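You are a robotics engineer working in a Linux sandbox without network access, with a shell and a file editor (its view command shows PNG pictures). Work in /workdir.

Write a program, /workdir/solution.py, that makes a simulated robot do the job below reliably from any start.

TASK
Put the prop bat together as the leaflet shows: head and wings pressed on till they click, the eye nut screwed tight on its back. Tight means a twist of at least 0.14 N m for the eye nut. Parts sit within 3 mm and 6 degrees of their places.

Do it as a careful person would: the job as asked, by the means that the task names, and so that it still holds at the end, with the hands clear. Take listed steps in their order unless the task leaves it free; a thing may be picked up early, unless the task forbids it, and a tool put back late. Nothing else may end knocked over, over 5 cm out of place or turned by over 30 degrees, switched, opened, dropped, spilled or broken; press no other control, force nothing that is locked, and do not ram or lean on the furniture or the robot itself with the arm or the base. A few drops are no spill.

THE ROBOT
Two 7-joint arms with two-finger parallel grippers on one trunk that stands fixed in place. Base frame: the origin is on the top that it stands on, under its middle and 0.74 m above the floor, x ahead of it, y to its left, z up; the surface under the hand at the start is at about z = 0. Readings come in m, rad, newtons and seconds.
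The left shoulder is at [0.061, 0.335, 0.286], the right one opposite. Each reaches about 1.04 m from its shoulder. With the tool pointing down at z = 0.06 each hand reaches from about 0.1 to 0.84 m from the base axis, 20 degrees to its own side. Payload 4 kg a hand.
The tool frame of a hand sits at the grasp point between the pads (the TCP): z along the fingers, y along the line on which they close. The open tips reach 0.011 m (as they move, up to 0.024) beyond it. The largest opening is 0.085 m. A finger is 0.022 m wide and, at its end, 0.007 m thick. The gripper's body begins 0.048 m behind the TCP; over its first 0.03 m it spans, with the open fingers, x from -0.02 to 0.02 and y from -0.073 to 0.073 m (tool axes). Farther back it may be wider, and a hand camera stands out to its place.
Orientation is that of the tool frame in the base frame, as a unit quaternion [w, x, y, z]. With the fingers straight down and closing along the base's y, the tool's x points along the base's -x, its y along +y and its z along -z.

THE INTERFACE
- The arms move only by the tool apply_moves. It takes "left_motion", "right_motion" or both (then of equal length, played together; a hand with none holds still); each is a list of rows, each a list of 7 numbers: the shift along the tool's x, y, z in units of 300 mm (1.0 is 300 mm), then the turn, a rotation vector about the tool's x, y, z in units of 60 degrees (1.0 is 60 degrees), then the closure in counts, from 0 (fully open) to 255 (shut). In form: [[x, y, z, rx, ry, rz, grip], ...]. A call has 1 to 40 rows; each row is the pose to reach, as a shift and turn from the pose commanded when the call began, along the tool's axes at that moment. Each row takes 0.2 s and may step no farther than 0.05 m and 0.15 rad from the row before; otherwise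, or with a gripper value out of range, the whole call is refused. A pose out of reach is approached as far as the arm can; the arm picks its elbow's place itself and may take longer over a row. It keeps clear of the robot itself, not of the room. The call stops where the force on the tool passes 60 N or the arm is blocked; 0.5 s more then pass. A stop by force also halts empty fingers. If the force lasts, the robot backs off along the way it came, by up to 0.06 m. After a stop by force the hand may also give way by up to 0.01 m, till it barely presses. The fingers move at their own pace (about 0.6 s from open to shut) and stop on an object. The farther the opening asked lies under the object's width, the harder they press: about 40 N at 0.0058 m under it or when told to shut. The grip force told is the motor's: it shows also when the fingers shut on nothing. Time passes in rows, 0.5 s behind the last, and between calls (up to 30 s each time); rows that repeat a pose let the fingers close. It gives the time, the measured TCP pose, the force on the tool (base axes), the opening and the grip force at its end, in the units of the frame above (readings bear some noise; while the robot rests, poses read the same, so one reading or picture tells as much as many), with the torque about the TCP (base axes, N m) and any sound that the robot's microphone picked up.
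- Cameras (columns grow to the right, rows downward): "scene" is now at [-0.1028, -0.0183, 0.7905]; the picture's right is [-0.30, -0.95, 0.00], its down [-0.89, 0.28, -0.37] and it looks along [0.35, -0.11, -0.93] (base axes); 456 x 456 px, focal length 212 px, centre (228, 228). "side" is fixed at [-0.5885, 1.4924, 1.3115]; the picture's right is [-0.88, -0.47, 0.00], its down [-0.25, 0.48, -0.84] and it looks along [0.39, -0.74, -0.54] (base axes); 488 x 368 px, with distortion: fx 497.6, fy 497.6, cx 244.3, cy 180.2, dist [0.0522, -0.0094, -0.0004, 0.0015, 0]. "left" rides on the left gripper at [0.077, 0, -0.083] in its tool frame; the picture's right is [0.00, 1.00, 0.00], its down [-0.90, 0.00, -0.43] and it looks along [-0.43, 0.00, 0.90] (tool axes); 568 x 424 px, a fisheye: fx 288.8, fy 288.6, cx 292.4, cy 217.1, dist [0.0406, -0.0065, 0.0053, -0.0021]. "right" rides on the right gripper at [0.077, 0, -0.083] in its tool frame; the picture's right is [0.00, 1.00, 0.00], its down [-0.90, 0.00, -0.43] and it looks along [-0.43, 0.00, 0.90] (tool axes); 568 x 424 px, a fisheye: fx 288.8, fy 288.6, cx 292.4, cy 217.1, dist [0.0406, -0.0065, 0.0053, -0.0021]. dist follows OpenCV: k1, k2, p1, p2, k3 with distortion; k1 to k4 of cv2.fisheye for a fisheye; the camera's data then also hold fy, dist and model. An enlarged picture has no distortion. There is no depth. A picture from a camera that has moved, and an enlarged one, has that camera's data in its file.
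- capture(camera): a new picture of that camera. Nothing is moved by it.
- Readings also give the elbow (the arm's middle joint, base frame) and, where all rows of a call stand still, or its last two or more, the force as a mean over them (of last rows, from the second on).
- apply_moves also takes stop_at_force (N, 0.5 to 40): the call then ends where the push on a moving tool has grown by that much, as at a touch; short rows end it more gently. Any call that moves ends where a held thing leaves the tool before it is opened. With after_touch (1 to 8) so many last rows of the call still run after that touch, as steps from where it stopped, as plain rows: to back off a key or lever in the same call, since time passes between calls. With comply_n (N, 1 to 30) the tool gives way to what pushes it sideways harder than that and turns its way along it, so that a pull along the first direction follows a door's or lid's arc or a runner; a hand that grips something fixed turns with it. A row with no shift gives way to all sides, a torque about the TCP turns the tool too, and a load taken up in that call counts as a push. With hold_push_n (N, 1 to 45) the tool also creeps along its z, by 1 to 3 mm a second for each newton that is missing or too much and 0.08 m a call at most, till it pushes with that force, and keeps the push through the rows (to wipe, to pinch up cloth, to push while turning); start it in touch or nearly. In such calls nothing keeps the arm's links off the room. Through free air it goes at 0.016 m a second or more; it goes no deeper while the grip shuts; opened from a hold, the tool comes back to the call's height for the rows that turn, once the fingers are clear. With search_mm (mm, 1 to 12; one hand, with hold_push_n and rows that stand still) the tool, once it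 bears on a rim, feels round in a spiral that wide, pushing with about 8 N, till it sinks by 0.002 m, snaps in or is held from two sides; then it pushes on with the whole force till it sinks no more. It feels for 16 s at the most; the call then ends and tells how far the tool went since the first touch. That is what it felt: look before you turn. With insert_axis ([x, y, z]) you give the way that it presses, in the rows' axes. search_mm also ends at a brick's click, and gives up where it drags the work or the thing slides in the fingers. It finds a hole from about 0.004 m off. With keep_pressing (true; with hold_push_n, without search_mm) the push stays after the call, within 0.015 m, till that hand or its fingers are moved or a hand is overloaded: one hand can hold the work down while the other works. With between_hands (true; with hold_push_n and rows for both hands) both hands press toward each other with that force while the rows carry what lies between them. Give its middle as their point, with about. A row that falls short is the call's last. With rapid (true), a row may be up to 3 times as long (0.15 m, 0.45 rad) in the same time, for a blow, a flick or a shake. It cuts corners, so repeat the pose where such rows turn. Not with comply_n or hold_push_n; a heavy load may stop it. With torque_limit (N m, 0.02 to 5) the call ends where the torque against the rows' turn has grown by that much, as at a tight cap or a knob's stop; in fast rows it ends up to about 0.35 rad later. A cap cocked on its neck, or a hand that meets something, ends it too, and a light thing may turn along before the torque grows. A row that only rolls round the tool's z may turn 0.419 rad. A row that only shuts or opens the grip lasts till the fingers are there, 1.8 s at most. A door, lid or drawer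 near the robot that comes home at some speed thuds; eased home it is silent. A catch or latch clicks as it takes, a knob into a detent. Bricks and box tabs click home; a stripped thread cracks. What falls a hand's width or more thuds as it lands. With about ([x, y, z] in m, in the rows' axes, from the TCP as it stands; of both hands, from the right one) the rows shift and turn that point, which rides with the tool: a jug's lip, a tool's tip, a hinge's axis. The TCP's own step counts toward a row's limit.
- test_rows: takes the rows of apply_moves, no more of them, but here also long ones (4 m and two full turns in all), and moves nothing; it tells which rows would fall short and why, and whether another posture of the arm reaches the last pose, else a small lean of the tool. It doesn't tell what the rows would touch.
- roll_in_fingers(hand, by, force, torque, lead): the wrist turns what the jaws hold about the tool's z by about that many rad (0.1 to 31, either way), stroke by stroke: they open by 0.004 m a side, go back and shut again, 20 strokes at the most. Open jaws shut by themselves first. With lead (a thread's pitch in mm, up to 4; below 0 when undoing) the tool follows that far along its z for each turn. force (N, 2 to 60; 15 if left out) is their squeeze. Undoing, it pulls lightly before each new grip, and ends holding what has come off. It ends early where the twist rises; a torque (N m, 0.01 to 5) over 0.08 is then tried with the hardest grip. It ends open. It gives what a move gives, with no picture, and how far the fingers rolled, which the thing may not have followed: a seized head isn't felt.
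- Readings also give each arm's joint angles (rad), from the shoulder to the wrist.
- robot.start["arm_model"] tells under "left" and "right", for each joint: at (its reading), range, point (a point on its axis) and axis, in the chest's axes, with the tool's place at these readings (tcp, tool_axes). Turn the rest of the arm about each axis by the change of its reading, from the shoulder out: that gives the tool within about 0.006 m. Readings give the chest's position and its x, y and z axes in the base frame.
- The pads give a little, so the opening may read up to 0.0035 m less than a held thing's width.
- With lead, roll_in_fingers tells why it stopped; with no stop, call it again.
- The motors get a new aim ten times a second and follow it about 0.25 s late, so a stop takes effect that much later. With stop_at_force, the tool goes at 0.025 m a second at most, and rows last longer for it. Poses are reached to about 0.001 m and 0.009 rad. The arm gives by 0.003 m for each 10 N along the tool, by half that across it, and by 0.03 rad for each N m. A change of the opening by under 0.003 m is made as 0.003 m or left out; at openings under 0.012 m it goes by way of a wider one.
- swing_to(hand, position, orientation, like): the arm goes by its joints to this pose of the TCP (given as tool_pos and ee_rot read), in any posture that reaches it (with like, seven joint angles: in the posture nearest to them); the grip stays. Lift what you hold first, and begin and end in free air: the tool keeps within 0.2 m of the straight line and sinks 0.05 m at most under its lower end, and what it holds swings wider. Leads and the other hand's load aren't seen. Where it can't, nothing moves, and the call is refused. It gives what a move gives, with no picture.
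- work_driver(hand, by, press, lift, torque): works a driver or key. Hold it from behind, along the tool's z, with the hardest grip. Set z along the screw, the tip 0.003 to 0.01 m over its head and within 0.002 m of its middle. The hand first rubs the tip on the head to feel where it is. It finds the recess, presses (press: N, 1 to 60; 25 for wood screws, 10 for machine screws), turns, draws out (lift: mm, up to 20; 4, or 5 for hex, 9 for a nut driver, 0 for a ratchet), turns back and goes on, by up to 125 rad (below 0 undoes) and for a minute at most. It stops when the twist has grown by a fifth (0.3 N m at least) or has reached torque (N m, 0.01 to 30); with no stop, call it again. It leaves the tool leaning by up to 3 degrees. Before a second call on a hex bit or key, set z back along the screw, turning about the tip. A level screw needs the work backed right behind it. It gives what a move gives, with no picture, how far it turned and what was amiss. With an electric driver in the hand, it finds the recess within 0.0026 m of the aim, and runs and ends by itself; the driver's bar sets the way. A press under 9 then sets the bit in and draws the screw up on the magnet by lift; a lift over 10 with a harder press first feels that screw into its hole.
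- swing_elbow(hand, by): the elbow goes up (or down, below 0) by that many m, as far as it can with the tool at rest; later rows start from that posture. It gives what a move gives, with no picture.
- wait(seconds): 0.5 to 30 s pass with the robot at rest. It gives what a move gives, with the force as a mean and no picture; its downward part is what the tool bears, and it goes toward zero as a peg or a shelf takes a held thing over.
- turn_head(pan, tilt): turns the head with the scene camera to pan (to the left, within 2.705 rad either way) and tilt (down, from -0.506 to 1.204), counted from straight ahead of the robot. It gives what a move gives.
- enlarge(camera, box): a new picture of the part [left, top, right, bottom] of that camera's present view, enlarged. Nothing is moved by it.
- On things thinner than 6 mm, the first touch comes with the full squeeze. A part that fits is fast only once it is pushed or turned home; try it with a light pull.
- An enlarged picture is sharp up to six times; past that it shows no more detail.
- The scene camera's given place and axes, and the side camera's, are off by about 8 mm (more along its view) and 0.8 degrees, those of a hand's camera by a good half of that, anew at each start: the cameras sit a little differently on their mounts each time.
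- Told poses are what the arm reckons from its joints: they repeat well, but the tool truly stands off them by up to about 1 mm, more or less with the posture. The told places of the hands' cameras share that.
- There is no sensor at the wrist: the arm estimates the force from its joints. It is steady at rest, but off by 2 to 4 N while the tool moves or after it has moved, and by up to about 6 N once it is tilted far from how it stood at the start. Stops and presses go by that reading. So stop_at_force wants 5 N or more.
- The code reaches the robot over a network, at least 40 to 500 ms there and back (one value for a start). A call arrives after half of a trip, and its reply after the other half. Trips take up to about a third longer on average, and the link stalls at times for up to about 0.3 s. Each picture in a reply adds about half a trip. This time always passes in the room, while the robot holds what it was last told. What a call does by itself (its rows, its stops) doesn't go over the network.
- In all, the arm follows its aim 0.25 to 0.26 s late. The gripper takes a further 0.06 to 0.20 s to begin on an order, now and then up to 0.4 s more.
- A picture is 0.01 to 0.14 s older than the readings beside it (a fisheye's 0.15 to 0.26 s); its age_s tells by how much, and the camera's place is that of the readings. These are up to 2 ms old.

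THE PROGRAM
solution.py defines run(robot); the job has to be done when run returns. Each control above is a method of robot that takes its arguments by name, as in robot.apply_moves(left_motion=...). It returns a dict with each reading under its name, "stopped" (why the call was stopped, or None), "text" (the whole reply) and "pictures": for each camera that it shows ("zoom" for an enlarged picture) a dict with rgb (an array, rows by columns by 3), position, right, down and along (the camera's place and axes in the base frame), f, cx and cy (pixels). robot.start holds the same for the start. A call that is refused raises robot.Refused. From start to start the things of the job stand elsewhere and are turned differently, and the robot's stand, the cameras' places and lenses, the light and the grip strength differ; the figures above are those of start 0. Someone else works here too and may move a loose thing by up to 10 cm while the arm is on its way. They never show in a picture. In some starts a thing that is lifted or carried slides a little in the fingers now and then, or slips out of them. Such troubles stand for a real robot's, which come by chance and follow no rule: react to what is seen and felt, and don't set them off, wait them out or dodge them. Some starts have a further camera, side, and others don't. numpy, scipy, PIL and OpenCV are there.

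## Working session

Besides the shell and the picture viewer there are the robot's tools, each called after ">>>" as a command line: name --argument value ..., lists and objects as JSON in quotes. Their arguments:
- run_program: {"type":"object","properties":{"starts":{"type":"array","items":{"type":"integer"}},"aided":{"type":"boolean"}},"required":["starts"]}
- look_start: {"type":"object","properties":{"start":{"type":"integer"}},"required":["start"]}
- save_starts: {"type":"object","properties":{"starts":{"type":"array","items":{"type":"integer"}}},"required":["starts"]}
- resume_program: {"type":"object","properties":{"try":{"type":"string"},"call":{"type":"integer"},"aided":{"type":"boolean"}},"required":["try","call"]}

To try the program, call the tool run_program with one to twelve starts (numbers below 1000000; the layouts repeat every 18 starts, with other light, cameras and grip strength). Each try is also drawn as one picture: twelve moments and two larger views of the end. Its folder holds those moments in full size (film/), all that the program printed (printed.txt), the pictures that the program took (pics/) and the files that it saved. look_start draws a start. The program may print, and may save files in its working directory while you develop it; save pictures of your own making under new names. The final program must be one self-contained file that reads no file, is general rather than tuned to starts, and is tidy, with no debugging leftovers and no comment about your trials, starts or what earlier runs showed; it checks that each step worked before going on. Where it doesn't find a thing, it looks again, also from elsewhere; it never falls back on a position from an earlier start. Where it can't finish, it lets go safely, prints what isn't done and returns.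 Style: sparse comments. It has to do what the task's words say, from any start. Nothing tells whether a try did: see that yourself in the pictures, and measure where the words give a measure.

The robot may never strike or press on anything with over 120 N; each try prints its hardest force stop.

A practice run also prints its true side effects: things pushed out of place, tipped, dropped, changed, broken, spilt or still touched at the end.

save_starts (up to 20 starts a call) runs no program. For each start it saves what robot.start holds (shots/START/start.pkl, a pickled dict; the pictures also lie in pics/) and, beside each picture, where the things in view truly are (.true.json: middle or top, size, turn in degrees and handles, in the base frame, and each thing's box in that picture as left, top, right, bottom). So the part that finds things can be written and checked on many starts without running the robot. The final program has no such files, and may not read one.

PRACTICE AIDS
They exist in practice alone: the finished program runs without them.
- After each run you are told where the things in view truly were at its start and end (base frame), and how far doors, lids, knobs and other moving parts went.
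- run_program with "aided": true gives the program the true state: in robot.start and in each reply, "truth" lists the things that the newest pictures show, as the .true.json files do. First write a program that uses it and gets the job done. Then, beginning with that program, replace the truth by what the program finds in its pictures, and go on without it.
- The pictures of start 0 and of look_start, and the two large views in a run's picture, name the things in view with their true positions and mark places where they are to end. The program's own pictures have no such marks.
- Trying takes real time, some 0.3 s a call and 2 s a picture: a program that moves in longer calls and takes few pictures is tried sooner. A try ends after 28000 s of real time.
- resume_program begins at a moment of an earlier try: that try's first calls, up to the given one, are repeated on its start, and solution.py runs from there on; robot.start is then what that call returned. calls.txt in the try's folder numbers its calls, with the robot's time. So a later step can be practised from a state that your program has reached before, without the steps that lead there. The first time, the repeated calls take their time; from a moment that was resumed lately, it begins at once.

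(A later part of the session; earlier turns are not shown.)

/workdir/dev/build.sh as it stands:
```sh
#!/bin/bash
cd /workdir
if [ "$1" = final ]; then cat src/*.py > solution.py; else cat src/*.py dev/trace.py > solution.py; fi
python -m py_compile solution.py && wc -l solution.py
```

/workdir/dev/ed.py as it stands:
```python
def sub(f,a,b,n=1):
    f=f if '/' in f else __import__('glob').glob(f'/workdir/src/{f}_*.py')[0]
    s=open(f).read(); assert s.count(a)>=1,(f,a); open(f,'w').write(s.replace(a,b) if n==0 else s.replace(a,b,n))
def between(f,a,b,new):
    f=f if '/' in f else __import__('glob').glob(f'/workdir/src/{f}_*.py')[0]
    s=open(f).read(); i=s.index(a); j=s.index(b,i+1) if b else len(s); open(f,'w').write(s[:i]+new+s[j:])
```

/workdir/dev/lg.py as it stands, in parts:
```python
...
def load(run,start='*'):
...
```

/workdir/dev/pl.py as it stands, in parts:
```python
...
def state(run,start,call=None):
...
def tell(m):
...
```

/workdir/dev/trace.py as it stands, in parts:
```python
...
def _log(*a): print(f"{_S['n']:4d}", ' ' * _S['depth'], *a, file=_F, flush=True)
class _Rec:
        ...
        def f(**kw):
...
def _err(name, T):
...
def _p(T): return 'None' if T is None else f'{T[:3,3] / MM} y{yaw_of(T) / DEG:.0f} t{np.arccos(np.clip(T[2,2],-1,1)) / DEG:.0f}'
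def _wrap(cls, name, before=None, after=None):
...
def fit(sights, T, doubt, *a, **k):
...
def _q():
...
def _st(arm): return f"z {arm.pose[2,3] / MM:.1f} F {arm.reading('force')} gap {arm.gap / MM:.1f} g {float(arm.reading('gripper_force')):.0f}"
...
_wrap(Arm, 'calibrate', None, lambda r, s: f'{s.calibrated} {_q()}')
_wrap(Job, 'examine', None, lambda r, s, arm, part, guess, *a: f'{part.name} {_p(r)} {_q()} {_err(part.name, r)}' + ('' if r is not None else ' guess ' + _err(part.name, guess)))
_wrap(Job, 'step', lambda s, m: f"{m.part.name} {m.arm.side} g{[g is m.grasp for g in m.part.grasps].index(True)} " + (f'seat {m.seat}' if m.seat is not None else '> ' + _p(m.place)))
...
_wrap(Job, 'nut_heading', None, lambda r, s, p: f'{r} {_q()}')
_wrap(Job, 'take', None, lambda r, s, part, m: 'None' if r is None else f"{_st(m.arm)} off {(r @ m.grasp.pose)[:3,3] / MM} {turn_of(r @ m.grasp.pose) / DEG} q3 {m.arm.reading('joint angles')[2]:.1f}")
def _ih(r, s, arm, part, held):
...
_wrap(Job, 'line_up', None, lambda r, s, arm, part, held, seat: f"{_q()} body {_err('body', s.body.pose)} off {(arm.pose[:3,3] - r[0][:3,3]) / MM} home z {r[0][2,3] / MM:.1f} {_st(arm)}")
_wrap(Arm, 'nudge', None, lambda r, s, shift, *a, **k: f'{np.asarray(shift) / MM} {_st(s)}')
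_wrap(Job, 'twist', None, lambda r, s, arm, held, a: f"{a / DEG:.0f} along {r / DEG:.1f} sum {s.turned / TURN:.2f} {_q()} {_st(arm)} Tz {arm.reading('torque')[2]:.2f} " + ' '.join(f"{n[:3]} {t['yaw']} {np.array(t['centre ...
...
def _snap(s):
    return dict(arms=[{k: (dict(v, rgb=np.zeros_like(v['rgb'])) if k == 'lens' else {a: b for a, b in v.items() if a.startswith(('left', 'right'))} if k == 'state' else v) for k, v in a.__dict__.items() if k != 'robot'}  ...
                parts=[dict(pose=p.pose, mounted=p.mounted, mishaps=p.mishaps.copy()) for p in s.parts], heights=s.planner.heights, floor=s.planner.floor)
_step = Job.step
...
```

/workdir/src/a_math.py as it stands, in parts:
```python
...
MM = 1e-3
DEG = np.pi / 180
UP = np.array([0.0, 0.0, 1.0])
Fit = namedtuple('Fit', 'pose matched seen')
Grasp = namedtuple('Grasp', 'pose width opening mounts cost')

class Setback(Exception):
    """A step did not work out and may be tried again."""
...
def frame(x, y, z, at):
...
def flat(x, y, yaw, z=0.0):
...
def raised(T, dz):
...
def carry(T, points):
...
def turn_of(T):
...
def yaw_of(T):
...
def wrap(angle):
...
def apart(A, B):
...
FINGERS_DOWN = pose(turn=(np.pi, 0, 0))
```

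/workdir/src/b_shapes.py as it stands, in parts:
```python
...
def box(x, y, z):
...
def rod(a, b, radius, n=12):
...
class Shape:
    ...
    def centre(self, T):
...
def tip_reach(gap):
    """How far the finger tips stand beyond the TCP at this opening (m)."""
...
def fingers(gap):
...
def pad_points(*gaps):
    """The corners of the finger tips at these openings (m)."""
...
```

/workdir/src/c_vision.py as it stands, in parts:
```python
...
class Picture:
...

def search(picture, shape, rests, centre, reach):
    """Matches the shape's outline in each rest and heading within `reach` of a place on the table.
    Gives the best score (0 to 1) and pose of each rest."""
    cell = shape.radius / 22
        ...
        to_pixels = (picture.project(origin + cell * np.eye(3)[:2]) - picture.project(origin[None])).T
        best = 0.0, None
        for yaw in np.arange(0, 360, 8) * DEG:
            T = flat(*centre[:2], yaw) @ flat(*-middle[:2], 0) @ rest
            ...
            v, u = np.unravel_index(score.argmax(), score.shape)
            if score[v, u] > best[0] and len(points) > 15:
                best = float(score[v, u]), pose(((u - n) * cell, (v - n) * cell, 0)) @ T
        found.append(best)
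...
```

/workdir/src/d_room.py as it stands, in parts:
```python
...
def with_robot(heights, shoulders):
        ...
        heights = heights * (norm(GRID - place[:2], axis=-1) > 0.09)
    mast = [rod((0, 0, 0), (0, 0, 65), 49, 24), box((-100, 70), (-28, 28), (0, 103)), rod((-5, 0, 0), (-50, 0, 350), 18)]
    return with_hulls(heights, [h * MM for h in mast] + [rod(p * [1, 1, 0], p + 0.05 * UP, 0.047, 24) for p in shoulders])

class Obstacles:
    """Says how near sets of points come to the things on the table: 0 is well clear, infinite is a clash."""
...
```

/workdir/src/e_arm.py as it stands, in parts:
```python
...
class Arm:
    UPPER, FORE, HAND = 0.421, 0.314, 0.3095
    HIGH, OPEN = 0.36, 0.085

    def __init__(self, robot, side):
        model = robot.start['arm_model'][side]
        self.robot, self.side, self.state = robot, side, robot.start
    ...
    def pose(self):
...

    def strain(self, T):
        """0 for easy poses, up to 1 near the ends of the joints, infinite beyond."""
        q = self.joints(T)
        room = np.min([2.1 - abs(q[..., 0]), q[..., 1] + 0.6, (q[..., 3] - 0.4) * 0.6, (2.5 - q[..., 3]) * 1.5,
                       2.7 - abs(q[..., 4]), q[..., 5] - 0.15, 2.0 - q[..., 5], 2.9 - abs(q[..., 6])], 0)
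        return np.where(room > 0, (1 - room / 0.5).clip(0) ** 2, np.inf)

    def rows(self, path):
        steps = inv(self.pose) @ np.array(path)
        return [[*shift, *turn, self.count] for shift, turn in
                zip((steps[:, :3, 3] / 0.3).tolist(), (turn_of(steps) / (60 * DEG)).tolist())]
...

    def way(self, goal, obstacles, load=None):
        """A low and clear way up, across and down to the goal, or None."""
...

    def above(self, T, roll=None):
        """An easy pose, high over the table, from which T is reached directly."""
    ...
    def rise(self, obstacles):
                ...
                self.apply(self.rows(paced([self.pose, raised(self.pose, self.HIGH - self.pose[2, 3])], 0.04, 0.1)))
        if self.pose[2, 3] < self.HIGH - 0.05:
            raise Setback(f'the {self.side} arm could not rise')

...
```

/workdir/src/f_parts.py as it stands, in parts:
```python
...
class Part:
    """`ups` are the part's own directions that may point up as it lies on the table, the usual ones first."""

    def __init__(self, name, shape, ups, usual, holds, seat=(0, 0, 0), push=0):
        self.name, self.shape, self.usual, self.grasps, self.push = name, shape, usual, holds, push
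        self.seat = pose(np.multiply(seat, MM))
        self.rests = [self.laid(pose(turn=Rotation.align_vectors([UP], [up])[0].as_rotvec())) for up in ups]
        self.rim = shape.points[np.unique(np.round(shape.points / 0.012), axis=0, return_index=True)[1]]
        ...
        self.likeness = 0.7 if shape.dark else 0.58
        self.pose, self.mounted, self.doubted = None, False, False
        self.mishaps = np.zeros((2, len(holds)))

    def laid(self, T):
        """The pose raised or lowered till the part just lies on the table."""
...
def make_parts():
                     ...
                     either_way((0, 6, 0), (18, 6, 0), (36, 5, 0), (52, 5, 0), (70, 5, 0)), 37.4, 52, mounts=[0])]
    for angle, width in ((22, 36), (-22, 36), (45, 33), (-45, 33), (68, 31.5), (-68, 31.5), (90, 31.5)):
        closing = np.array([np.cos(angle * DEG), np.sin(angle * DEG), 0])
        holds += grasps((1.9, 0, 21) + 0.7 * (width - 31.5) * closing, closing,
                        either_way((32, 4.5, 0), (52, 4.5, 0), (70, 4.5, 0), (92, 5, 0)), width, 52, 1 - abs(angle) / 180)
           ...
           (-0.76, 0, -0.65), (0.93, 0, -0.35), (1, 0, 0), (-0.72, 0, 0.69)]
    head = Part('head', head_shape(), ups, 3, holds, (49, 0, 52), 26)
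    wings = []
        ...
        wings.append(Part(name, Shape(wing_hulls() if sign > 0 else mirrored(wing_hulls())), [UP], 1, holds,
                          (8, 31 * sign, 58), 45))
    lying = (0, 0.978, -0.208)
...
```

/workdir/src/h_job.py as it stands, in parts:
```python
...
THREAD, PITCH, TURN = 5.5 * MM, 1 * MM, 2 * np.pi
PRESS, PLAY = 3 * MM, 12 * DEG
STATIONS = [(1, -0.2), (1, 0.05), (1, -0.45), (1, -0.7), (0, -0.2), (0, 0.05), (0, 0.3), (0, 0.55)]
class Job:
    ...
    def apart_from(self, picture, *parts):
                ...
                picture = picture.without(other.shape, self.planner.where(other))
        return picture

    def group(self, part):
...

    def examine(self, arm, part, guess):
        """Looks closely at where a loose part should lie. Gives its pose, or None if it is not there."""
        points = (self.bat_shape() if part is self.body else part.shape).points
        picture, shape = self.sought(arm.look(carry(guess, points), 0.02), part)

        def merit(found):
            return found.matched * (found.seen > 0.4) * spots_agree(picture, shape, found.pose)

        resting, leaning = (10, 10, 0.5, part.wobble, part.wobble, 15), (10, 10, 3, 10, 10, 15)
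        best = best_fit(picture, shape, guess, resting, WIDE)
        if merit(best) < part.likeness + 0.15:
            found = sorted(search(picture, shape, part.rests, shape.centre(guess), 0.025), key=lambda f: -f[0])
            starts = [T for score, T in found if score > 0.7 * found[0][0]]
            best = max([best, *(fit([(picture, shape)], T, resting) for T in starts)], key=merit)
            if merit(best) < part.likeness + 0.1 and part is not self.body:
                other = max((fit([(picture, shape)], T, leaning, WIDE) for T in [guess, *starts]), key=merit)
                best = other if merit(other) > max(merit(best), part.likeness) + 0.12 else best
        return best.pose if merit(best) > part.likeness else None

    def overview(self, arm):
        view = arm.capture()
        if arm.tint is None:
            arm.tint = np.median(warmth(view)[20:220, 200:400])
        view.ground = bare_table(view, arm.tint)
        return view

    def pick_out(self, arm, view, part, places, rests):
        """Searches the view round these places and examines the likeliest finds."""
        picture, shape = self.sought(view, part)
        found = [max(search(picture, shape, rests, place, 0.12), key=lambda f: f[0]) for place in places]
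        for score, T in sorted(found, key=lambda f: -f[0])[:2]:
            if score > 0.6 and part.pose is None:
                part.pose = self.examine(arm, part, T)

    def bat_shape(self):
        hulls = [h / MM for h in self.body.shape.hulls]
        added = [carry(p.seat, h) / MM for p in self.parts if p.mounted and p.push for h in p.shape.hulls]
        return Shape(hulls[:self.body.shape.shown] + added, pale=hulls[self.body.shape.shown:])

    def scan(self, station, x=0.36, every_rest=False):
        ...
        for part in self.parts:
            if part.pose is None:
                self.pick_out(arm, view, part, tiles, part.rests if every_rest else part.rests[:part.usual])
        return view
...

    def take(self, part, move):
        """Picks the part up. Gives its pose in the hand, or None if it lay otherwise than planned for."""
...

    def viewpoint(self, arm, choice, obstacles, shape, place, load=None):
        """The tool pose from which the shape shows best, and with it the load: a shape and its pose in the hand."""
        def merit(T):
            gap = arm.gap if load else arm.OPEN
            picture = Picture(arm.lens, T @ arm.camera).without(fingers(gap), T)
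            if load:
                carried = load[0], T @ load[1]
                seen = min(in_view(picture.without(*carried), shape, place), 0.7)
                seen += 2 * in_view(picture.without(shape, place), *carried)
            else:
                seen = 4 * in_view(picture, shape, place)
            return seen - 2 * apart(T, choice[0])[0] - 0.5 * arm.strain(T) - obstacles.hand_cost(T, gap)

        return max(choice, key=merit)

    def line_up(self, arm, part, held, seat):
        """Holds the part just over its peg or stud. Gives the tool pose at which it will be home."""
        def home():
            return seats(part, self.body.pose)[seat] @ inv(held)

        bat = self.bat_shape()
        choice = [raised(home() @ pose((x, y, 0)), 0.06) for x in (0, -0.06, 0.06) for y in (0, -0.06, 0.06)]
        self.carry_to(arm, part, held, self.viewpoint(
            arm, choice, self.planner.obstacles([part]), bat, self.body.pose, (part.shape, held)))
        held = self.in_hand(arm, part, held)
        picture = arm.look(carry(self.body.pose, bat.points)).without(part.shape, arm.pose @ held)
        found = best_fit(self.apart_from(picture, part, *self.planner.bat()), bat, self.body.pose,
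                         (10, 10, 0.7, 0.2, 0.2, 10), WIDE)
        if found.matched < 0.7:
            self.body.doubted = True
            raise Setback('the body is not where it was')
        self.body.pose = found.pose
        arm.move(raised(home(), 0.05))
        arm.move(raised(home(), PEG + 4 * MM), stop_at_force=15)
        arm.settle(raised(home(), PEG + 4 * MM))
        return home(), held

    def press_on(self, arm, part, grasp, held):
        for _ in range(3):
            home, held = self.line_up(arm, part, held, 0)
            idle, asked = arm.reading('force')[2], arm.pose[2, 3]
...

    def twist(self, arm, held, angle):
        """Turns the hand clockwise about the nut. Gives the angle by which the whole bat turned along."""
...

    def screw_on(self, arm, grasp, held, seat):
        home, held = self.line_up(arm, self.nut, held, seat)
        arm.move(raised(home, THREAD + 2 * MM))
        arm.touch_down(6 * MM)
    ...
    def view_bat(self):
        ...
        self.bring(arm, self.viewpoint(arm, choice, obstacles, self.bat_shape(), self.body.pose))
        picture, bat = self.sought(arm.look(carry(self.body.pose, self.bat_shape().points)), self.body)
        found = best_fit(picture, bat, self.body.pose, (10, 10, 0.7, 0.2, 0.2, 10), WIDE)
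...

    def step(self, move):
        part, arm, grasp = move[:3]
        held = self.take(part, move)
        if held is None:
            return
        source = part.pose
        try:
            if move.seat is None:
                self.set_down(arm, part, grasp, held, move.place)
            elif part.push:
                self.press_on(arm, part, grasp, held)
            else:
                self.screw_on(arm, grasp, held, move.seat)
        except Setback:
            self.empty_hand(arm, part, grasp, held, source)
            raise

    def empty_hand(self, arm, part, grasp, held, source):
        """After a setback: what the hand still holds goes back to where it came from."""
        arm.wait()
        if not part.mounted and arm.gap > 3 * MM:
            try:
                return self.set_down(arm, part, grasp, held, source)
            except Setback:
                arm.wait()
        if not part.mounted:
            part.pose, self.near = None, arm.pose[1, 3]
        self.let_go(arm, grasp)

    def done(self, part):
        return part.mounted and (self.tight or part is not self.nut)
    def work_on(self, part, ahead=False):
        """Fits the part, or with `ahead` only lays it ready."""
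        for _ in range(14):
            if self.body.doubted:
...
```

```bash
cd /workdir/dev && cat > e11.py <<'EOF'
from ed import *
# other arm
between('e','    def strain(self, T):','    def rows(self',"""    def strain(self, T):
        \"\"\"0 for easy poses, up to 1 near the ends of the joints or the other arm's base, infinite beyond.\"\"\"
        q = self.joints(T)
        aside = norm((carry(T, self.BULK[:, :3]) - self.shoulder * [1, -1, 1])[..., :2], axis=-1) - self.BULK[:, 3]
        room = np.min([2.1 - abs(q[..., 0]), q[..., 1] + 0.6, (q[..., 3] - 0.4) * 0.6, (2.5 - q[..., 3]) * 1.5,
                       2.7 - abs(q[..., 4]), q[..., 5] - 0.15, 2.0 - q[..., 5], 2.9 - abs(q[..., 6]),
                       aside.min(-1) * 10], 0)
        return np.where(room > 0, (1 - room / 0.5).clip(0) ** 2, np.inf)

""")
sub('e',"    HIGH, OPEN = 0.36, 0.085\n","""    HIGH, OPEN = 0.36, 0.085
    # Points of the hand and wrist, and how far each has to stay from the axis of an arm's base.
    BULK = np.array([[0, 0, -310, 122], [0, 0, -200, 118], [90, 0, -110, 75], [0, 60, -70, 82], [0, -60, -70, 82]]) * MM
""")
between('d','    mast = [rod(','class Obstacles',"""    mast = [rod((0, 0, 0), (0, 0, 72), 56, 24), box((-100, 77), (-35, 35), (0, 110)), rod((-5, 0, 0), (-50, 0, 350), 25)]
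    bases = [rod(p * [1, 1, 0], p + 0.05 * UP, 0.054, 24) for p in shoulders]
    return with_hulls(heights, [h * MM for h in mast] + bases)


""")
between('e','    def way(self','    def above(self',"""    def ways(self, goal, obstacles, load=None):
        \"\"\"Clear ways up, across and down to the goal, the lowest and straightest first.\"\"\"
        start, roll, shares = self.pose, self.roll(), np.linspace(0, 1, 50)[:, None]
        found = []
        for level in (0.0, 0.07, 0.09, 0.12, 0.16, 0.21, 0.28, self.HIGH):
            ends = np.array([raised(T, max(0, level - T[2, 3])) for T in (start, goal)])
            a, b = self.joints(ends)
            a[6] = roll + wrap(a[6] - roll)
            direct = self.forward(a + shares * (b - a))
            miss = ends[:, :3, 3] - direct[[0, -1], :3, 3]
            direct[:, :3, 3] += miss[0] + shares * (miss[1] - miss[0])
            direct[:, 2, 3] = np.linspace(*ends[:, 2, 3], len(direct))
            for bow in ((0, 0), (0.08, 0), (0.16, 0), (-0.08, 0), (0.04, 0.1), (0.04, -0.1)):
                across = direct.copy()
                across[:, :2, 3] += np.sin(np.pi * shares) ** 0.5 * bow
                cost = obstacles.hand_cost(across, self.gap)
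                if load is not None:
                    cost += obstacles.cost(across, load, 10 * MM)
                cost = cost.max() + cost.mean() + 4 * level + 6 * norm(bow) + 20 * np.isinf(self.strain(across)).mean()
                found.append((cost, np.concatenate([start[None], across, goal[None]])))
        return [path for cost, path in sorted(found, key=lambda f: f[0]) if np.isfinite(cost)]

    def travel(self, goal, obstacles, load=None):
        \"\"\"Goes to the goal round the obstacles; `load` holds points of what is carried, in the tool frame.\"\"\"
        for last_try in (False, True):
            for path in self.ways(goal, obstacles, load)[:6]:
                poses = paced(path, *((0.045, 0.13) if load is None else (0.03, 0.1)))
                if self.can_follow(poses):
                    return self.follow(poses)
            if not last_try:
                self.state = self.robot.swing_elbow(hand=self.side, by=0.3)
        raise Setback(f'the {self.side} arm found no way')

""")
sub('e',"np.sin(np.pi * shares) ** 0.5 * bow","np.sqrt(4 * shares * (1 - shares)) * bow")
sub('e',"        if self.pose[2, 3] < self.HIGH - 0.05:\n","        if self.pose[2, 3] < 0.2:\n")
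sub('f',"((22, 36), (-22, 36), (45, 33), (-45, 33),","((22, 34), (-22, 34), (45, 32), (-45, 32),")
sub('f',"0.7 * (width - 31.5)","(width - 31.5)")
sub('f',"        self.pose, self.mounted, self.doubted = None, False, False\n","        self.pose, self.held, self.merit, self.mounted, self.doubted = None, None, 0.0, False, False\n")
sub('c',"def search(picture",'''def stands_free(picture, shape, T):
    """1 if the picture is plain all round the shape, less among clutter."""
    scale = MM * picture.per_metre(shape.centre(T))
    around = picture.cover(shape.hulls, T, 9 * scale) & ~picture.cover(shape.hulls, T, 2.5 * scale) & ~picture.hidden
    slope = norm(gradient(cv2.GaussianBlur(picture.log.mean(-1), (0, 0), 0.4 * scale)), axis=-1) * scale
    return min(1.2 - 1.5 * np.count_nonzero(slope[around] > 0.06) / max(around.sum(), 1), 1)


def search(picture''')

between('h','    def examine(self','    def overview(self','''    def examine(self, arm, part, guess):
        """Looks closely at where a loose part should lie. Gives its pose there and how well the picture bears it out."""
        points = (self.bat_shape() if part is self.body else part.shape).points
        picture, shape = self.sought(arm.look(carry(guess, points), 0.02), part)

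        def rated(found):
            merit = found.matched * (found.seen > 0.4) * spots_agree(picture, shape, found.pose)
            return Find(found.pose, merit if shape.dark else merit * stands_free(picture, shape, found.pose))

        def best_of(starts, doubt, *widths):
            return max((rated(fit([(picture, shape)], T, doubt, *widths)) for T in starts), key=lambda f: f.merit)

        resting, leaning = (10, 10, 0.5, part.wobble, part.wobble, 15), (10, 10, 3, 10, 10, 15)
        best = rated(best_fit(picture, shape, guess, resting, WIDE))
        if best.merit < part.likeness + 0.15:
            found = search(picture, shape, part.rests, shape.centre(guess), 0.025)
            starts = [T for score, T in found if score > 0.7 * max(f.merit for f in found)] or [guess]
            best = max(best, best_of(starts, resting), key=lambda f: f.merit)
            if best.merit < part.likeness + 0.1 and part is not self.body:
                other = best_of([guess, *starts], leaning, WIDE)
                best = other if other.merit > max(best.merit, part.likeness) + 0.12 else best
        return best

''')
sub('h',"[T for score, T in found if score > 0.7 * max(f.merit for f in found)]","[f.pose for f in found if f.merit > 0.7 * max(f.merit for f in found)]")
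sub('a',"Grasp = namedtuple(","Find = namedtuple('Find', 'pose merit')\nGrasp = namedtuple(")
sub('c',"        best = 0.0, None\n","        best = Find(None, 0.0)\n")
sub('c',"score[v, u] > best[0] and","score[v, u] > best.merit and")
sub('c',"best = float(score[v, u]), pose(((u - n) * cell, (v - n) * cell, 0)) @ T","best = Find(pose(((u - n) * cell, (v - n) * cell, 0)) @ T, float(score[v, u]))")
sub('c',"Gives the best score (0 to 1) and pose of each rest.","Gives the best find of each rest.")
between('h','    def pick_out(self','    def bat_shape(self','''    def pick_out(self, arm, view, part, places, rests):
        """Searches the view round these places and examines the likeliest finds on the open table."""
        picture, shape = self.sought(view, part)
        found = [max(search(picture, shape, rests, place, 0.12), key=lambda f: f.merit) for place in places]
        found = [f for f in found if f.merit > 0.6 and not self.planner.heights[cell_of(shape.centre(f.pose))]]
        for guess in sorted(found, key=lambda f: -f.merit)[:2]:
            if part.unsure():
                seen = self.examine(arm, part, guess.pose)
                if seen.merit > (part.likeness if part.pose is None else part.merit):
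                    part.pose, part.merit = seen

''')
sub('f',"    def laid(self, T):","""    def unsure(self):
        return self.pose is None or self.merit < self.likeness + 0.12

    def laid(self, T):""")
sub('h',"""            if part.pose is None:
                self.pick_out(""","""            if part.unsure() and not part.mounted:
                self.pick_out(""")

between('h','    def take(self','    def viewpoint(self','''    def take(self, part, arm, grasp):
        """Picks the part up, unless it turns out to lie otherwise than planned for."""
        planned = part.pose
        hover = raised(planned @ grasp.pose, HOVER)
        upright = flat(*part.shape.centre(planned)[:2], yaw_of(hover @ link(2, np.pi / 2)) + np.pi / 2) @ FINGERS_DOWN
        choice = [hover] + [raised(upright, z) @ pose((-x, 0, 0)) for z in (0.1, 0.15, 0.22) for x in (0.03, -0.02)]
        self.bring(arm, self.viewpoint(arm, choice, self.planner.obstacles(), part.shape, planned))
        part.pose, part.merit = self.examine(arm, part, planned)
        if part.merit < part.likeness:
            part.pose, self.near = None, planned[1, 3]
            return False
        goal = part.pose @ grasp.pose
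        shift, turn = apart(planned @ grasp.pose, goal)
        if shift > 12 * MM or turn > 15 * DEG:
            return False
        lowest = carry(goal, pad_points(grasp.width))[:, 2].min()
        arm.grip(grasp.opening)
        arm.travel(backed_off(goal, 0.04), self.planner.obstacles([part]))
        arm.move(backed_off(goal, 0.005), 0.01, stop_at_force=15)
        arm.settle(backed_off(goal, 0.005))
        if lowest < 1.5 * MM:
            arm.move(raised(goal, 0.5 * MM - lowest))
            stretch = (tip_reach(arm.gap) - tip_reach(grasp.width)) * goal[2, 2]
            goal = raised(arm.touch_down(7 * MM), stretch + 0.3 * MM)
        arm.move(goal)
        arm.grip(0)
        if abs(arm.gap - grasp.width) > 3.5 * MM + 0.05 * grasp.width:
            self.let_go(arm, grasp)
            raise Setback(f'the {part.name} was not gripped well')
        held = inv(arm.pose) @ part.pose
        part.held = pose((0, -(held @ grasp.pose)[1, 3], 0)) @ held
        return True

    def let_go(self, arm, grasp):
        arm.grip(grasp.opening)
        arm.move(backed_off(arm.pose, 0.05))

    def look_in_hand(self, arm, part):
        """Finds where the part sits in the fingers now."""
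        tool = arm.pose
        picture = self.apart_from(arm.look(carry(tool @ part.held, part.rim)), *self.group(part))
        pivot = tool @ pose((0, 0, tip_reach(arm.gap) - 5 * MM))
        best = fit([(picture, part.shape)], tool @ part.held, part.play, pivot=pivot)
        for turn in (0, 15, -15, 30, -30, 50, -50, 70, -70):
            if best.matched < 0.75:
                guess = pivot @ pose(turn=(0, turn * DEG, 0)) @ inv(pivot) @ tool @ part.held
                other = fit([(picture, part.shape)], guess, (5, 0.3, 5, 2, 10, 2), WIDE, pivot)
                best = other if other.matched > best.matched + 0.1 else best
        if best.matched > 0.6:
            part.held = inv(tool) @ best.pose

    def carry_to(self, arm, part, goal):
        if carry(arm.pose @ part.held, part.rim)[:, 2].min() < 0.015:
            arm.move(raised(arm.pose, 0.01 if part is self.body else 0.025))
        group = self.group(part)
        rim = np.vstack([carry(other.seat, other.rim) for other in group]) if part is self.body else part.rim
        arm.travel(goal, self.planner.obstacles(group), carry(part.held, rim))

    def set_down(self, arm, part, grasp, target):
        self.carry_to(arm, part, raised(target @ inv(part.held), 0.012 if part is self.body else 0.03))
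        before = part.held
        self.look_in_hand(arm, part)
        if apart(before, part.held)[1] > SLID:
            target = part.laid(target @ inv(before) @ part.held)
        goal = target @ inv(part.held)
        goal = raised(goal, max(0, MM - carry(goal, pad_points(grasp.width))[:, 2].min()))
        try:
            arm.move(raised(goal, 0.006), stop_at_force=12)
            arm.settle(raised(goal, 0.006))
            arm.move(raised(goal, -0.5 * MM), 0.003)
        except Setback as setback:
            print(setback)
        part.pose = target
        self.let_go(arm, grasp)

''')
between('h','    def viewpoint(self','    def twist(self','''    def viewpoint(self, arm, choice, obstacles, shape, place, load=None):
        """The tool pose from which the shape shows best, and with it the part that the hand holds."""
        def merit(T):
            gap = arm.gap if load else arm.OPEN
            picture = Picture(arm.lens, T @ arm.camera).without(fingers(gap), T)
            cost = 2 * apart(T, choice[0])[0] + 0.5 * arm.strain(T) + obstacles.hand_cost(T, gap)
            if not load:
                return 4 * in_view(picture, shape, place) - cost
            carried = load.shape, T @ load.held
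            seen = min(in_view(self.apart_from(picture, self.body, load).without(*carried), shape, place), 0.6)
            return 2 * (seen + in_view(picture.without(shape, place), *carried)) - cost - obstacles.cost(
                carried[1], load.rim, 10 * MM)

        return max(choice, key=merit)

    def fit_bat(self, picture, guess):
        """Finds the whole bat near the guess, then goes by the body alone: the parts on it have some play."""
        doubt = (10, 10, 0.3, 0.2, 0.2, 10)
        whole = best_fit(picture, self.bat_shape(), guess, doubt, WIDE)
        for part in self.parts[1:]:
            if part.mounted:
                picture = picture.without(part.shape, whole.pose @ part.seat)
        body = fit([(picture, self.body.shape)], raised(whole.pose, -whole.pose[2, 3]), doubt, WIDE[5:])
        if whole.matched < 0.45 or max(whole.matched, body.matched) < 0.7:
            self.body.doubted = True
            raise Setback('the bat is not where it was')
        self.body.pose = body.pose if body.matched > 0.7 and body.seen > 0.15 else whole.pose

    def line_up(self, arm, part, grasp, seat):
        """Holds the part just over its peg or stud. Gives the tool pose at which it will be home."""
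        def home():
            return seats(part, self.body.pose)[seat] @ inv(part.held)

        choice = [raised(home() @ pose((x, y, 0)), 0.06) for x in (0, -0.06, 0.06) for y in (0, -0.06, 0.06)]
        self.carry_to(arm, part, self.viewpoint(
            arm, choice, self.planner.obstacles([part]), self.body.shape, self.body.pose, part))
        self.look_in_hand(arm, part)
        if apart(part.held, inv(grasp.pose))[1] > SLID:
            raise Setback(f'the {part.name} has turned in the fingers')
        picture = arm.look(carry(self.body.pose, self.bat_shape().points)).without(part.shape, arm.pose @ part.held)
        self.fit_bat(self.apart_from(picture, part, *self.planner.bat()), self.body.pose)
        arm.move(raised(home(), 0.05))
        arm.move(raised(home(), PEG + 4 * MM), stop_at_force=15)
        arm.settle(raised(home(), PEG + 4 * MM))
        return home()

    def slip_on(self, arm, part, home):
        """Dabs round the peg till the socket slides onto it. Gives the height that the tool was told to go to."""
        angles = np.array([0, 2, 4, 1, 3, 5]) * np.pi / 3
        ring = np.c_[np.cos(angles), np.sin(angles), 0 * angles]
        for offset in [np.zeros(3), *(1.3 * MM * ring), *(2.5 * MM * ring)]:
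            if offset.any():
                arm.move(raised(arm.pose, 3 * MM))
                arm.settle(pose(offset) @ raised(home, PEG + 3 * MM))
            asked = home[2, 3] + part.snug - MM
            arm.nudge((asked - arm.pose[2, 3]) * UP)
            if arm.pose[2, 3] < home[2, 3] + (part.snug + PEG) / 2 - 0.3 * MM:
                return asked
            arm.nudge((arm.pose[2, 3] - asked) * UP)
        return None

    def press_on(self, arm, part, grasp):
        for _ in range(3):
            home = self.line_up(arm, part, grasp, 0)
            idle = arm.reading('force')[2]
            asked = self.slip_on(arm, part, home)
            while asked and arm.reading('force')[2] - idle < part.push and asked > home[2, 3] - 0.018:
                asked -= 1.5 * MM
                if 'snap' in arm.nudge(-1.5 * MM * UP)['text']:
                    part.mounted = True
                    break
            if asked:
                arm.nudge(UP * max(arm.pose[2, 3] - asked, 0.1 * MM))
            if part.mounted:
                return self.let_go(arm, grasp)
            arm.move(raised(arm.pose, 0.03), 0.005)
        raise Setback(f'the {part.name} did not click')

''')
sub('h',"PRESS, PLAY = 3 * MM, 12 * DEG","PRESS, PLAY, SLID = 3 * MM, 12 * DEG, 20 * DEG")
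sub('h',"    def screw_on(self, arm, grasp, held, seat):\n        home, held = self.line_up(arm, self.nut, held, seat)\n","    def screw_on(self, arm, grasp, seat):\n        home = self.line_up(arm, self.nut, grasp, seat)\n        held = self.nut.held\n")
between('h',"        picture, bat = self.sought(arm.look(carry(self.body.pose, self.bat_shape().points)), self.body)","        return picture\n","""        picture = self.sought(arm.look(carry(self.body.pose, self.bat_shape().points)), self.body)[0]
        self.fit_bat(picture, self.body.pose)
""")
between('h','    def step(self, move):','    def done(self','''    def step(self, move):
        part, arm, grasp = move[:3]
        if not self.take(part, arm, grasp):
            return
        source = arm.pose
        try:
            if move.seat is None:
                self.set_down(arm, part, grasp, move.place)
            elif part.push:
                self.press_on(arm, part, grasp)
            else:
                self.screw_on(arm, grasp, move.seat)
        except Setback:
            self.empty_hand(arm, part, grasp, source)
            raise

    def empty_hand(self, arm, part, grasp, source):
        """After a setback: what the hand still holds goes back to where it came from."""
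        arm.wait()
        if not part.mounted and arm.count == 255 and arm.gap > 3 * MM:
            try:
                return self.set_down(arm, part, grasp, part.laid(source @ part.held))
            except Setback:
                arm.wait()
        if not part.mounted:
            part.pose, self.near = None, arm.pose[1, 3]
        self.let_go(arm, grasp)

''')
sub('h','for _ in range(14):','for _ in range(24):')
sub('f','seat=(0, 0, 0), push=0):','seat=(0, 0, 0), push=0, snug=0):')
sub('f','        self.seat = pose(np.multiply(seat, MM))\n','        self.seat, self.snug = pose(np.multiply(seat, MM)), snug * MM\n')
sub('f','(49, 0, 52), 26)','(49, 0, 52), 28, 6)')
sub('f','(8, 31 * sign, 58), 45))','(8, 31 * sign, 58), 45, 3))')
sub('f','''the usual ones first."""''','''the usual ones first.
    A pressed part slides down its peg till `snug` mm are left, and takes at most `push` N from there."""''')
t='/workdir/dev/trace.py'
sub(t,"""f'{part.name} {_p(r)} {_q()} {_err(part.name, r)}' + ('' if r is not None else ' guess ' + _err(part.name, guess)))""",
"""f'{part.name} {r.merit:.2f} {_p(r.pose)} {_q()} {_err(part.name, r.pose)}')""")
between(t,"_wrap(Job, 'take'","_wrap(Arm, 'nudge'",'''_wrap(Job, 'take', None, lambda r, s, part, arm, g: 'None' if not r else f"{_st(arm)} off {(part.held @ g.pose)[:3,3] / MM} {turn_of(part.held @ g.pose) / DEG} q3 {arm.reading('joint angles')[2]:.1f}")
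_lih = Job.look_in_hand
def _ih(s, arm, part):
    held = part.held; _S.pop('q', 0); _lih(s, arm, part); r = part.held
    c = pose((0, 0, tip_reach(arm.gap) - 5 * MM)); D = inv(c) @ r @ inv(held) @ c
    _log('in_hand ->', f'{_q()} moved {D[:3,3] / MM} {turn_of(D) / DEG} {_err(part.name, arm.pose @ r)} gap {arm.gap / MM:.1f}')
Job.look_in_hand = _ih
_wrap(Job, 'line_up', None, lambda r, s, arm, part, g, seat: f"{_q()} body {_err('body', s.body.pose)} off {(arm.pose[:3,3] - r[:3,3]) / MM} home z {r[2,3] / MM:.1f} {_st(arm)}")
_wrap(Job, 'slip_on', None, lambda r, s, arm, part, home: f'{r is not None} off {(arm.pose[:3,3] - home[:3,3]) / MM}')
''')
sub(t,"parts=[dict(pose=p.pose, mounted","parts=[dict(pose=p.pose, merit=p.merit, mounted")
EOF
python e11.py && cd .. && dev/build.sh && cd dev && cat > t21.py <<'EOF'
from pl import *
for s,call in ((2,69),(8,177),(8,243),(13,120),(17,77),(17,144),(17,247)):
    P=state(25,s,call); P.heights=with_robot(P.heights,[a.shoulder for a in P.arms])
    for p in P.parts: p.mishaps*=0
    part={2:0,8:2,13:4}.get(s,4 if call==247 else 2); part=P.parts[part]
    m=P.body_move() if part is P.body else P.next_move(part,s!=8)
    print(s,call,tell(m))
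    if m is None: continue
    a=m.arm; T=raised(part.pose@m.grasp.pose,0.025); G=raised((m.place if m.seat is None else P.body.pose@part.seat)@m.grasp.pose,0.04)
    x,y,z,w=Rotation.from_matrix(T[:3,:3]).as_quat(); a.state={a.side+'_tool_pos':T[:3,3],a.side+'_ee_rot':[w,x,y,z],a.side+'_finger_gap':m.grasp.width,a.side+'_joint angles':a.joints(T)*a.sense}
    t=time.process_time(); W=a.ways(G,P.obstacles([part]),carry(inv(m.grasp.pose),part.rim))
    print('  ',len(W),[(round(w[:,2,3].max(),2),round(w[:,0,3].max(),2),int(np.isinf(a.strain(w)).sum())) for w in W[:4]],round(time.process_time()-t,2))
EOF
python t21.py 2>&1 | sed 's/np.float64//g'
```

```text
1582 solution.py
2 69 body left g2 > [ 0.15 -0.12  0.  ] up [0. 0. 1.] yaw 0
   34 [((0.11), (0.13), 0), ((0.11), (0.13), 0), ((0.11), (0.13), 0), ((0.12), (0.13), 0)] 0.1
8 177 left wing left g0 seat 0
   14 [((0.16), (0.27), 0), ((0.13), (0.27), 0), ((0.16), (0.24), 0), ((0.21), (0.27), 0)] 0.09
8 243 left wing left g0 seat 0
   14 [((0.16), (0.27), 0), ((0.13), (0.27), 0), ((0.16), (0.24), 0), ((0.21), (0.27), 0)] 0.1
13 120 eye nut left g21 > [0.19 0.02 0.01] up [-0.    0.98 -0.21] yaw 168
   45 [((0.07), (0.2), 0), ((0.07), (0.2), 0), ((0.09), (0.2), 0), ((0.07), (0.2), 0)] 0.1
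17 77 left wing right g4 > [ 0.31 -0.26  0.  ] up [0. 0. 1.] yaw -120
   46 [((0.07), (0.32), 0), ((0.07), (0.32), 0), ((0.09), (0.32), 0), ((0.07), (0.36), 0)] 0.09
17 144 left wing left g2 > [ 0.11 -0.14  0.  ] up [0. 0. 1.] yaw 90
   16 [((0.12), (0.22), 0), ((0.12), (0.18), 0), ((0.16), (0.18), 0), ((0.16), (0.22), 0)] 0.09
17 247 eye nut left g3 > [ 0.51 -0.38  0.  ] up [0. 0. 1.] yaw 60
   8 [((0.21), (0.49), 0), ((0.28), (0.49), 1), ((0.36), (0.57), 5), ((0.36), (0.54), 11)] 0.08
```

```bash
cd /workdir/dev && cat > e12.py <<'EOF'
from ed import *
between('h','    def slip_on(self','    def twist(self','''    def slip_on(self, arm, home):
        """Dabs round the peg till the socket slides halfway onto it."""
        def dab(offset):
            arm.settle(pose(offset) @ raised(home, PEG + 4 * MM))
            arm.nudge((halfway - arm.pose[2, 3]) * UP)
            return arm.pose[2, 3] - halfway

        halfway, left = home[2, 3] + PEG / 2, []
        offsets = [radius * MM * np.array([np.cos(k * TURN / 6), np.sin(k * TURN / 6), 0])
                   for radius, ring in ((0, [0]), (1.3, [0, 2, 4, 1, 3, 5]), (2.5, range(6))) for k in ring]
        for offset in offsets:
            left.append(dab(offset))
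            if left[-1] < 2.6 * MM:
                return
            arm.nudge((left[-1] + 4 * MM) * UP)
        dab(offsets[np.argmin(left)])

    def press_on(self, arm, part, grasp):
        for _ in range(3):
            home = self.line_up(arm, part, grasp, 0)
            idle, asked = arm.reading('force')[2], home[2, 3] + PEG / 2
            self.slip_on(arm, home)
            while not part.mounted and arm.reading('force')[2] - idle < part.push and asked > home[2, 3] - 0.018:
                asked -= 1.5 * MM
                part.mounted = 'snap' in arm.nudge(-1.5 * MM * UP)['text']
            arm.nudge(UP * max(arm.pose[2, 3] - asked, 0.1 * MM))
            if part.mounted:
                return self.let_go(arm, grasp)
            arm.move(raised(arm.pose, 0.03), 0.005)
        raise Setback(f'the {part.name} did not click')

''')
sub('f','seat=(0, 0, 0), push=0, snug=0):','seat=(0, 0, 0), push=0):')
sub('f','        self.seat, self.snug = pose(np.multiply(seat, MM)), snug * MM\n','        self.seat = pose(np.multiply(seat, MM))\n')
sub('f','(49, 0, 52), 28, 6)','(49, 0, 52), 30)')
sub('f','(8, 31 * sign, 58), 45, 3))','(8, 31 * sign, 58), 45))')
sub('f','''    A pressed part slides down its peg till `snug` mm are left, and takes at most `push` N from there."""''','''    `push` is the most force (N) that pressing it on may take."""''')
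t='/workdir/dev/trace.py'
sub(t,"lambda r, s, arm, part, home: f'{r is not None} off","lambda r, s, arm, home: f'off")
EOF
python e12.py && cd .. && dev/build.sh
```

```text
1581 solution.py
```

>>> run_program --starts '[2,6,8,13,17,5,15,16]' --aided true

```text
start 2: the program ran to its end; ended at 847 s after 544 calls; force stops 0; side effects: none; picture: runs/028_start2/film.png
truly, at the start (base frame, m): bat body middle [0.15, -0.225, 0.042], turned -1.0 degrees; bat head middle [0.323, -0.244, 0.016], turned -115.0 degrees; left bat wing middle [0.176, -0.455, 0.008], turned -134.0 degrees; right bat wing middle [0.29, -0.072, 0.008], turned 164.0 degrees; eye nut middle [0.31, -0.425, 0.006], turned 90.0 degrees; bat leaflet middle [0.554, -0.225, 0.133], turned -84.0 degrees; small headstone middle [0.33, 0.115, 0.044], turned -90.0 degrees; finial middle [0.267, 0.087, 0.024], turned 90.0 degrees; finial middle [0.267, 0.145, 0.024], turned 90.0 degrees; finial middle [0.211, 0.087, 0.024], turned 90.0 degrees
truly, at the end (base frame, m): bat body middle [0.104, -0.102, 0.042], turned -63.0 degrees; bat head middle [0.129, -0.153, 0.077], turned -63.0 degrees; left bat wing middle [0.191, -0.064, 0.066], turned -63.0 degrees; right bat wing middle [0.022, -0.149, 0.066], turned -64.0 degrees; eye nut middle [0.1, -0.093, 0.096], turned 125.0 degrees; tall picket middle [0.278, 0.553, 0.089], turned -90.0 degrees; short picket middle [0.222, 0.553, 0.074], turned -90.0 degrees; tall picket middle [0.278, 0.497, 0.089], turned -90.0 degrees; short picket middle [0.222, 0.497, 0.074], turned -90.0 degrees
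The bat is assembled.

start 6: the program ran to its end; ended at 482 s after 288 calls; force stops 0; side effects: none; picture: runs/028_start6/film.png
truly, at the start (base frame, m): bat body middle [0.203, -0.557, 0.042], turned -119.0 degrees; bat head middle [0.341, -0.53, 0.016], turned 75.0 degrees; left bat wing middle [0.106, -0.717, 0.008], turned 112.0 degrees; right bat wing middle [0.198, -0.333, 0.008], turned -158.0 degrees; eye nut middle [0.373, -0.668, 0.006], turned -26.0 degrees; fence leaflet middle [0.614, 0.02, 0.133], turned -90.0 degrees; small headstone middle [0.33, -0.185, 0.044], turned -90.0 degrees; bat leaflet middle [0.596, -0.521, 0.133], turned -89.0 degrees; fence cross rail middle [0.33, 0.02, 0.006], turned -90.0 degrees; finial middle [0.267, -0.155, 0.024], turned 90.0 degrees; finial middle [0.267, -0.213, 0.024], turned 90.0 degrees; finial middle [0.211, -0.155, 0.024], turned 90.0 degrees; tall picket middle [0.278, 0.197, 0.089], turned -90.0 degrees; finial middle [0.211, -0.213, 0.024], turned 90.0 degrees
truly, at the end (base frame, m): bat body middle [0.204, -0.558, 0.042], turned -119.0 degrees; bat head middle [0.177, -0.607, 0.077], turned -118.0 degrees; left bat wing middle [0.284, -0.607, 0.066], turned -118.0 degrees; right bat wing middle [0.119, -0.516, 0.066], turned -119.0 degrees; eye nut middle [0.373, -0.668, 0.006], turned -26.0 degrees
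the right wing was not gripped well
Not done: eye nut

start 8: the program ran to its end; ended at 865 s after 572 calls; force stops 0; side effects: bat right is still touched; picture: runs/028_start8/film.png
truly, at the start (base frame, m): bat body middle [0.103, -0.185, 0.042], turned 136.0 degrees; bat head middle [0.295, -0.099, 0.016], turned 20.0 degrees; left bat wing middle [0.293, -0.266, 0.008], turned -116.0 degrees; right bat wing middle [0.287, 0.018, 0.008], turned -131.0 degrees; eye nut middle [0.219, -0.114, 0.006], turned 77.0 degrees; bat leaflet middle [0.593, -0.122, 0.133], turned -95.0 degrees; small headstone middle [0.33, 0.215, 0.044], turned -90.0 degrees; finial middle [0.267, 0.187, 0.024], turned 90.0 degrees
truly, at the end (base frame, m): bat body middle [0.126, -0.124, 0.042], turned -23.0 degrees; bat head middle [0.177, -0.146, 0.078], turned -24.0 degrees; left bat wing middle [0.167, -0.038, 0.066], turned -22.0 degrees; right bat wing middle [0.093, -0.212, 0.066], turned -24.0 degrees; eye nut middle [0.116, -0.12, 0.096], turned 121.0 degrees; tall picket middle [0.278, 0.653, 0.089], turned -90.0 degrees; short picket middle [0.222, 0.653, 0.074], turned -90.0 degrees; tall picket middle [0.278, 0.597, 0.089], turned -90.0 degrees; short picket middle [0.222, 0.597, 0.074], turned -90.0 degrees
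the right wing was not gripped well
The bat is assembled.

start 13: the program ran to its end; ended at 902 s after 519 calls; force stops 0; side effects: none; picture: runs/028_start13/film.png
truly, at the start (base frame, m): bat body middle [0.378, -0.144, 0.042], turned -117.0 degrees; bat head middle [0.341, 0.234, 0.016], turned 19.0 degrees; left bat wing middle [0.195, -0.065, 0.008], turned -4.0 degrees; right bat wing middle [0.343, 0.096, 0.008], turned -167.0 degrees; eye nut middle [0.163, -0.273, 0.006], turned -132.0 degrees; bat leaflet middle [0.607, 0.05, 0.133], turned -91.0 degrees; small headstone middle [0.33, 0.315, 0.044], turned -90.0 degrees; finial middle [0.267, 0.287, 0.024], turned 90.0 degrees; finial middle [0.211, 0.287, 0.024], turned 90.0 degrees; finial middle [0.267, 0.345, 0.024], turned 90.0 degrees; finial middle [0.211, 0.345, 0.024], turned 90.0 degrees
truly, at the end (base frame, m): bat body middle [0.375, -0.143, 0.042], turned -139.0 degrees; bat head middle [0.333, -0.18, 0.077], turned -138.0 degrees; left bat wing middle [0.433, -0.218, 0.066], turned -139.0 degrees; right bat wing middle [0.31, -0.075, 0.066], turned -140.0 degrees; eye nut middle [0.383, -0.137, 0.096], turned 5.0 degrees; tall picket middle [0.278, 0.753, 0.089], turned -90.0 degrees; tall picket middle [0.278, 0.697, 0.089], turned -90.0 degrees; short picket middle [0.222, 0.753, 0.074], turned -90.0 degrees; short picket middle [0.222, 0.697, 0.074], turned -90.0 degrees
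The bat is assembled.

start 17: the program ran to its end; ended at 871 s after 581 calls; force stops 0; side effects: none; picture: runs/028_start17/film.png
truly, at the start (base frame, m): bat body middle [0.237, -0.123, 0.042], turned -178.0 degrees; bat head middle [0.346, 0.085, 0.016], turned -48.0 degrees; left bat wing middle [0.241, -0.312, 0.008], turned -105.0 degrees; right bat wing middle [0.224, 0.053, 0.008], turned 166.0 degrees; eye nut middle [0.357, -0.111, 0.006], turned -133.0 degrees; bat leaflet middle [0.566, -0.03, 0.133], turned -93.0 degrees; small headstone middle [0.28, 0.215, 0.044], turned -90.0 degrees; fence leaflet middle [0.564, 0.42, 0.133], turned -90.0 degrees; finial middle [0.217, 0.187, 0.024], turned 90.0 degrees
truly, at the end (base frame, m): bat body middle [0.235, -0.117, 0.042], turned 156.0 degrees; bat head middle [0.183, -0.095, 0.077], turned 157.0 degrees; left bat wing middle [0.193, -0.202, 0.066], turned 157.0 degrees; right bat wing middle [0.269, -0.029, 0.066], turned 155.0 degrees; eye nut middle [0.244, -0.122, 0.096], turned 30.0 degrees; tall picket middle [0.228, 0.653, 0.089], turned -90.0 degrees; tall picket middle [0.228, 0.597, 0.089], turned -90.0 degrees; short picket middle [0.172, 0.653, 0.074], turned -90.0 degrees; short picket middle [0.172, 0.597, 0.074], turned -90.0 degrees
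The bat is assembled.

start 5: the program ran to its end; ended at 1021 s after 647 calls; force stops 0; side effects: none; picture: runs/028_start5/film.png
truly, at the start (base frame, m): bat body middle [0.393, -0.239, 0.042], turned -21.0 degrees; bat head middle [0.245, 0.061, 0.016], turned 92.0 degrees; left bat wing middle [0.133, -0.138, 0.008], turned 108.0 degrees; right bat wing middle [0.123, 0.114, 0.008], turned 2.0 degrees; eye nut middle [0.404, -0.044, 0.006], turned -89.0 degrees; bat leaflet middle [0.597, -0.042, 0.133], turned -91.0 degrees; small headstone middle [0.33, 0.315, 0.044], turned -90.0 degrees
truly, at the end (base frame, m): bat body middle [0.367, -0.244, 0.042], turned -42.0 degrees; bat head middle [0.41, -0.281, 0.077], turned -41.0 degrees; left bat wing middle [0.434, -0.177, 0.066], turned -42.0 degrees; right bat wing middle [0.308, -0.317, 0.066], turned -43.0 degrees; eye nut middle [0.36, -0.237, 0.096], turned 103.0 degrees; tall picket middle [0.278, 0.697, 0.089], turned -90.0 degrees; short picket middle [0.222, 0.697, 0.074], turned -90.0 degrees
the left wing was not gripped well
the right arm was held up
the left arm was held up
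The bat is assembled.

start 15: the program ran to its end; ended at 1184 s after 660 calls; force stops 1, the hardest at 72 N; side effects: none; picture: runs/028_start15/film.png
truly, at the start (base frame, m): bat body middle [0.244, -0.166, 0.042], turned 175.0 degrees; bat head middle [0.257, 0.097, 0.016], turned 101.0 degrees; left bat wing middle [0.293, -0.002, 0.008], turned -85.0 degrees; right bat wing middle [0.126, 0.152, 0.008], turned -131.0 degrees; eye nut middle [0.326, -0.283, 0.006], turned 35.0 degrees; bat leaflet middle [0.571, -0.157, 0.133], turned -105.0 degrees; small headstone middle [0.33, 0.315, 0.044], turned -90.0 degrees
truly, at the end (base frame, m): bat body middle [0.225, -0.079, 0.042], turned -103.0 degrees; bat head middle [0.212, -0.133, 0.077], turned -103.0 degrees; left bat wing middle [0.315, -0.105, 0.066], turned -103.0 degrees; right bat wing middle [0.131, -0.062, 0.066], turned -103.0 degrees; eye nut middle [0.227, -0.069, 0.096], turned 100.0 degrees; tall picket middle [0.278, 0.697, 0.089], turned -90.0 degrees; short picket middle [0.222, 0.753, 0.074], turned -90.0 degrees; short picket middle [0.222, 0.697, 0.074], turned -90.0 degrees
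the bat is not where it was
the left arm was held up
The bat is assembled.

start 16: the program ran to its end; ended at 1136 s after 672 calls; force stops 0; side effects: none; picture: runs/028_start16/film.png
truly, at the start (base frame, m): bat body middle [0.165, -0.004, 0.042], turned -101.0 degrees; bat head middle [0.25, 0.148, 0.016], turned 48.0 degrees; left bat wing middle [0.401, -0.14, 0.008], turned -2.0 degrees; right bat wing middle [0.125, 0.193, 0.008], turned -9.0 degrees; eye nut middle [0.2, -0.256, 0.006], turned -86.0 degrees; bat leaflet middle [0.618, -0.071, 0.133], turned -89.0 degrees; small headstone middle [0.33, 0.315, 0.044], turned -90.0 degrees; finial middle [0.267, 0.287, 0.024], turned 90.0 degrees; finial middle [0.267, 0.345, 0.024], turned 90.0 degrees; finial middle [0.211, 0.287, 0.024], turned 90.0 degrees; finial middle [0.211, 0.345, 0.024], turned 90.0 degrees
truly, at the end (base frame, m): bat body middle [0.192, 0.006, 0.042], turned -168.0 degrees; bat head middle [0.137, -0.007, 0.077], turned -167.0 degrees; left bat wing middle [0.206, -0.088, 0.066], turned -168.0 degrees; right bat wing middle [0.167, 0.097, 0.066], turned -168.0 degrees; eye nut middle [0.202, 0.008, 0.096], turned 111.0 degrees; tall picket middle [0.278, 0.697, 0.089], turned -90.0 degrees; short picket middle [0.222, 0.697, 0.074], turned -90.0 degrees
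the right arm was held up
the right wing was not gripped well
the right arm was held up
the right wing was not gripped well
The bat is assembled.
```

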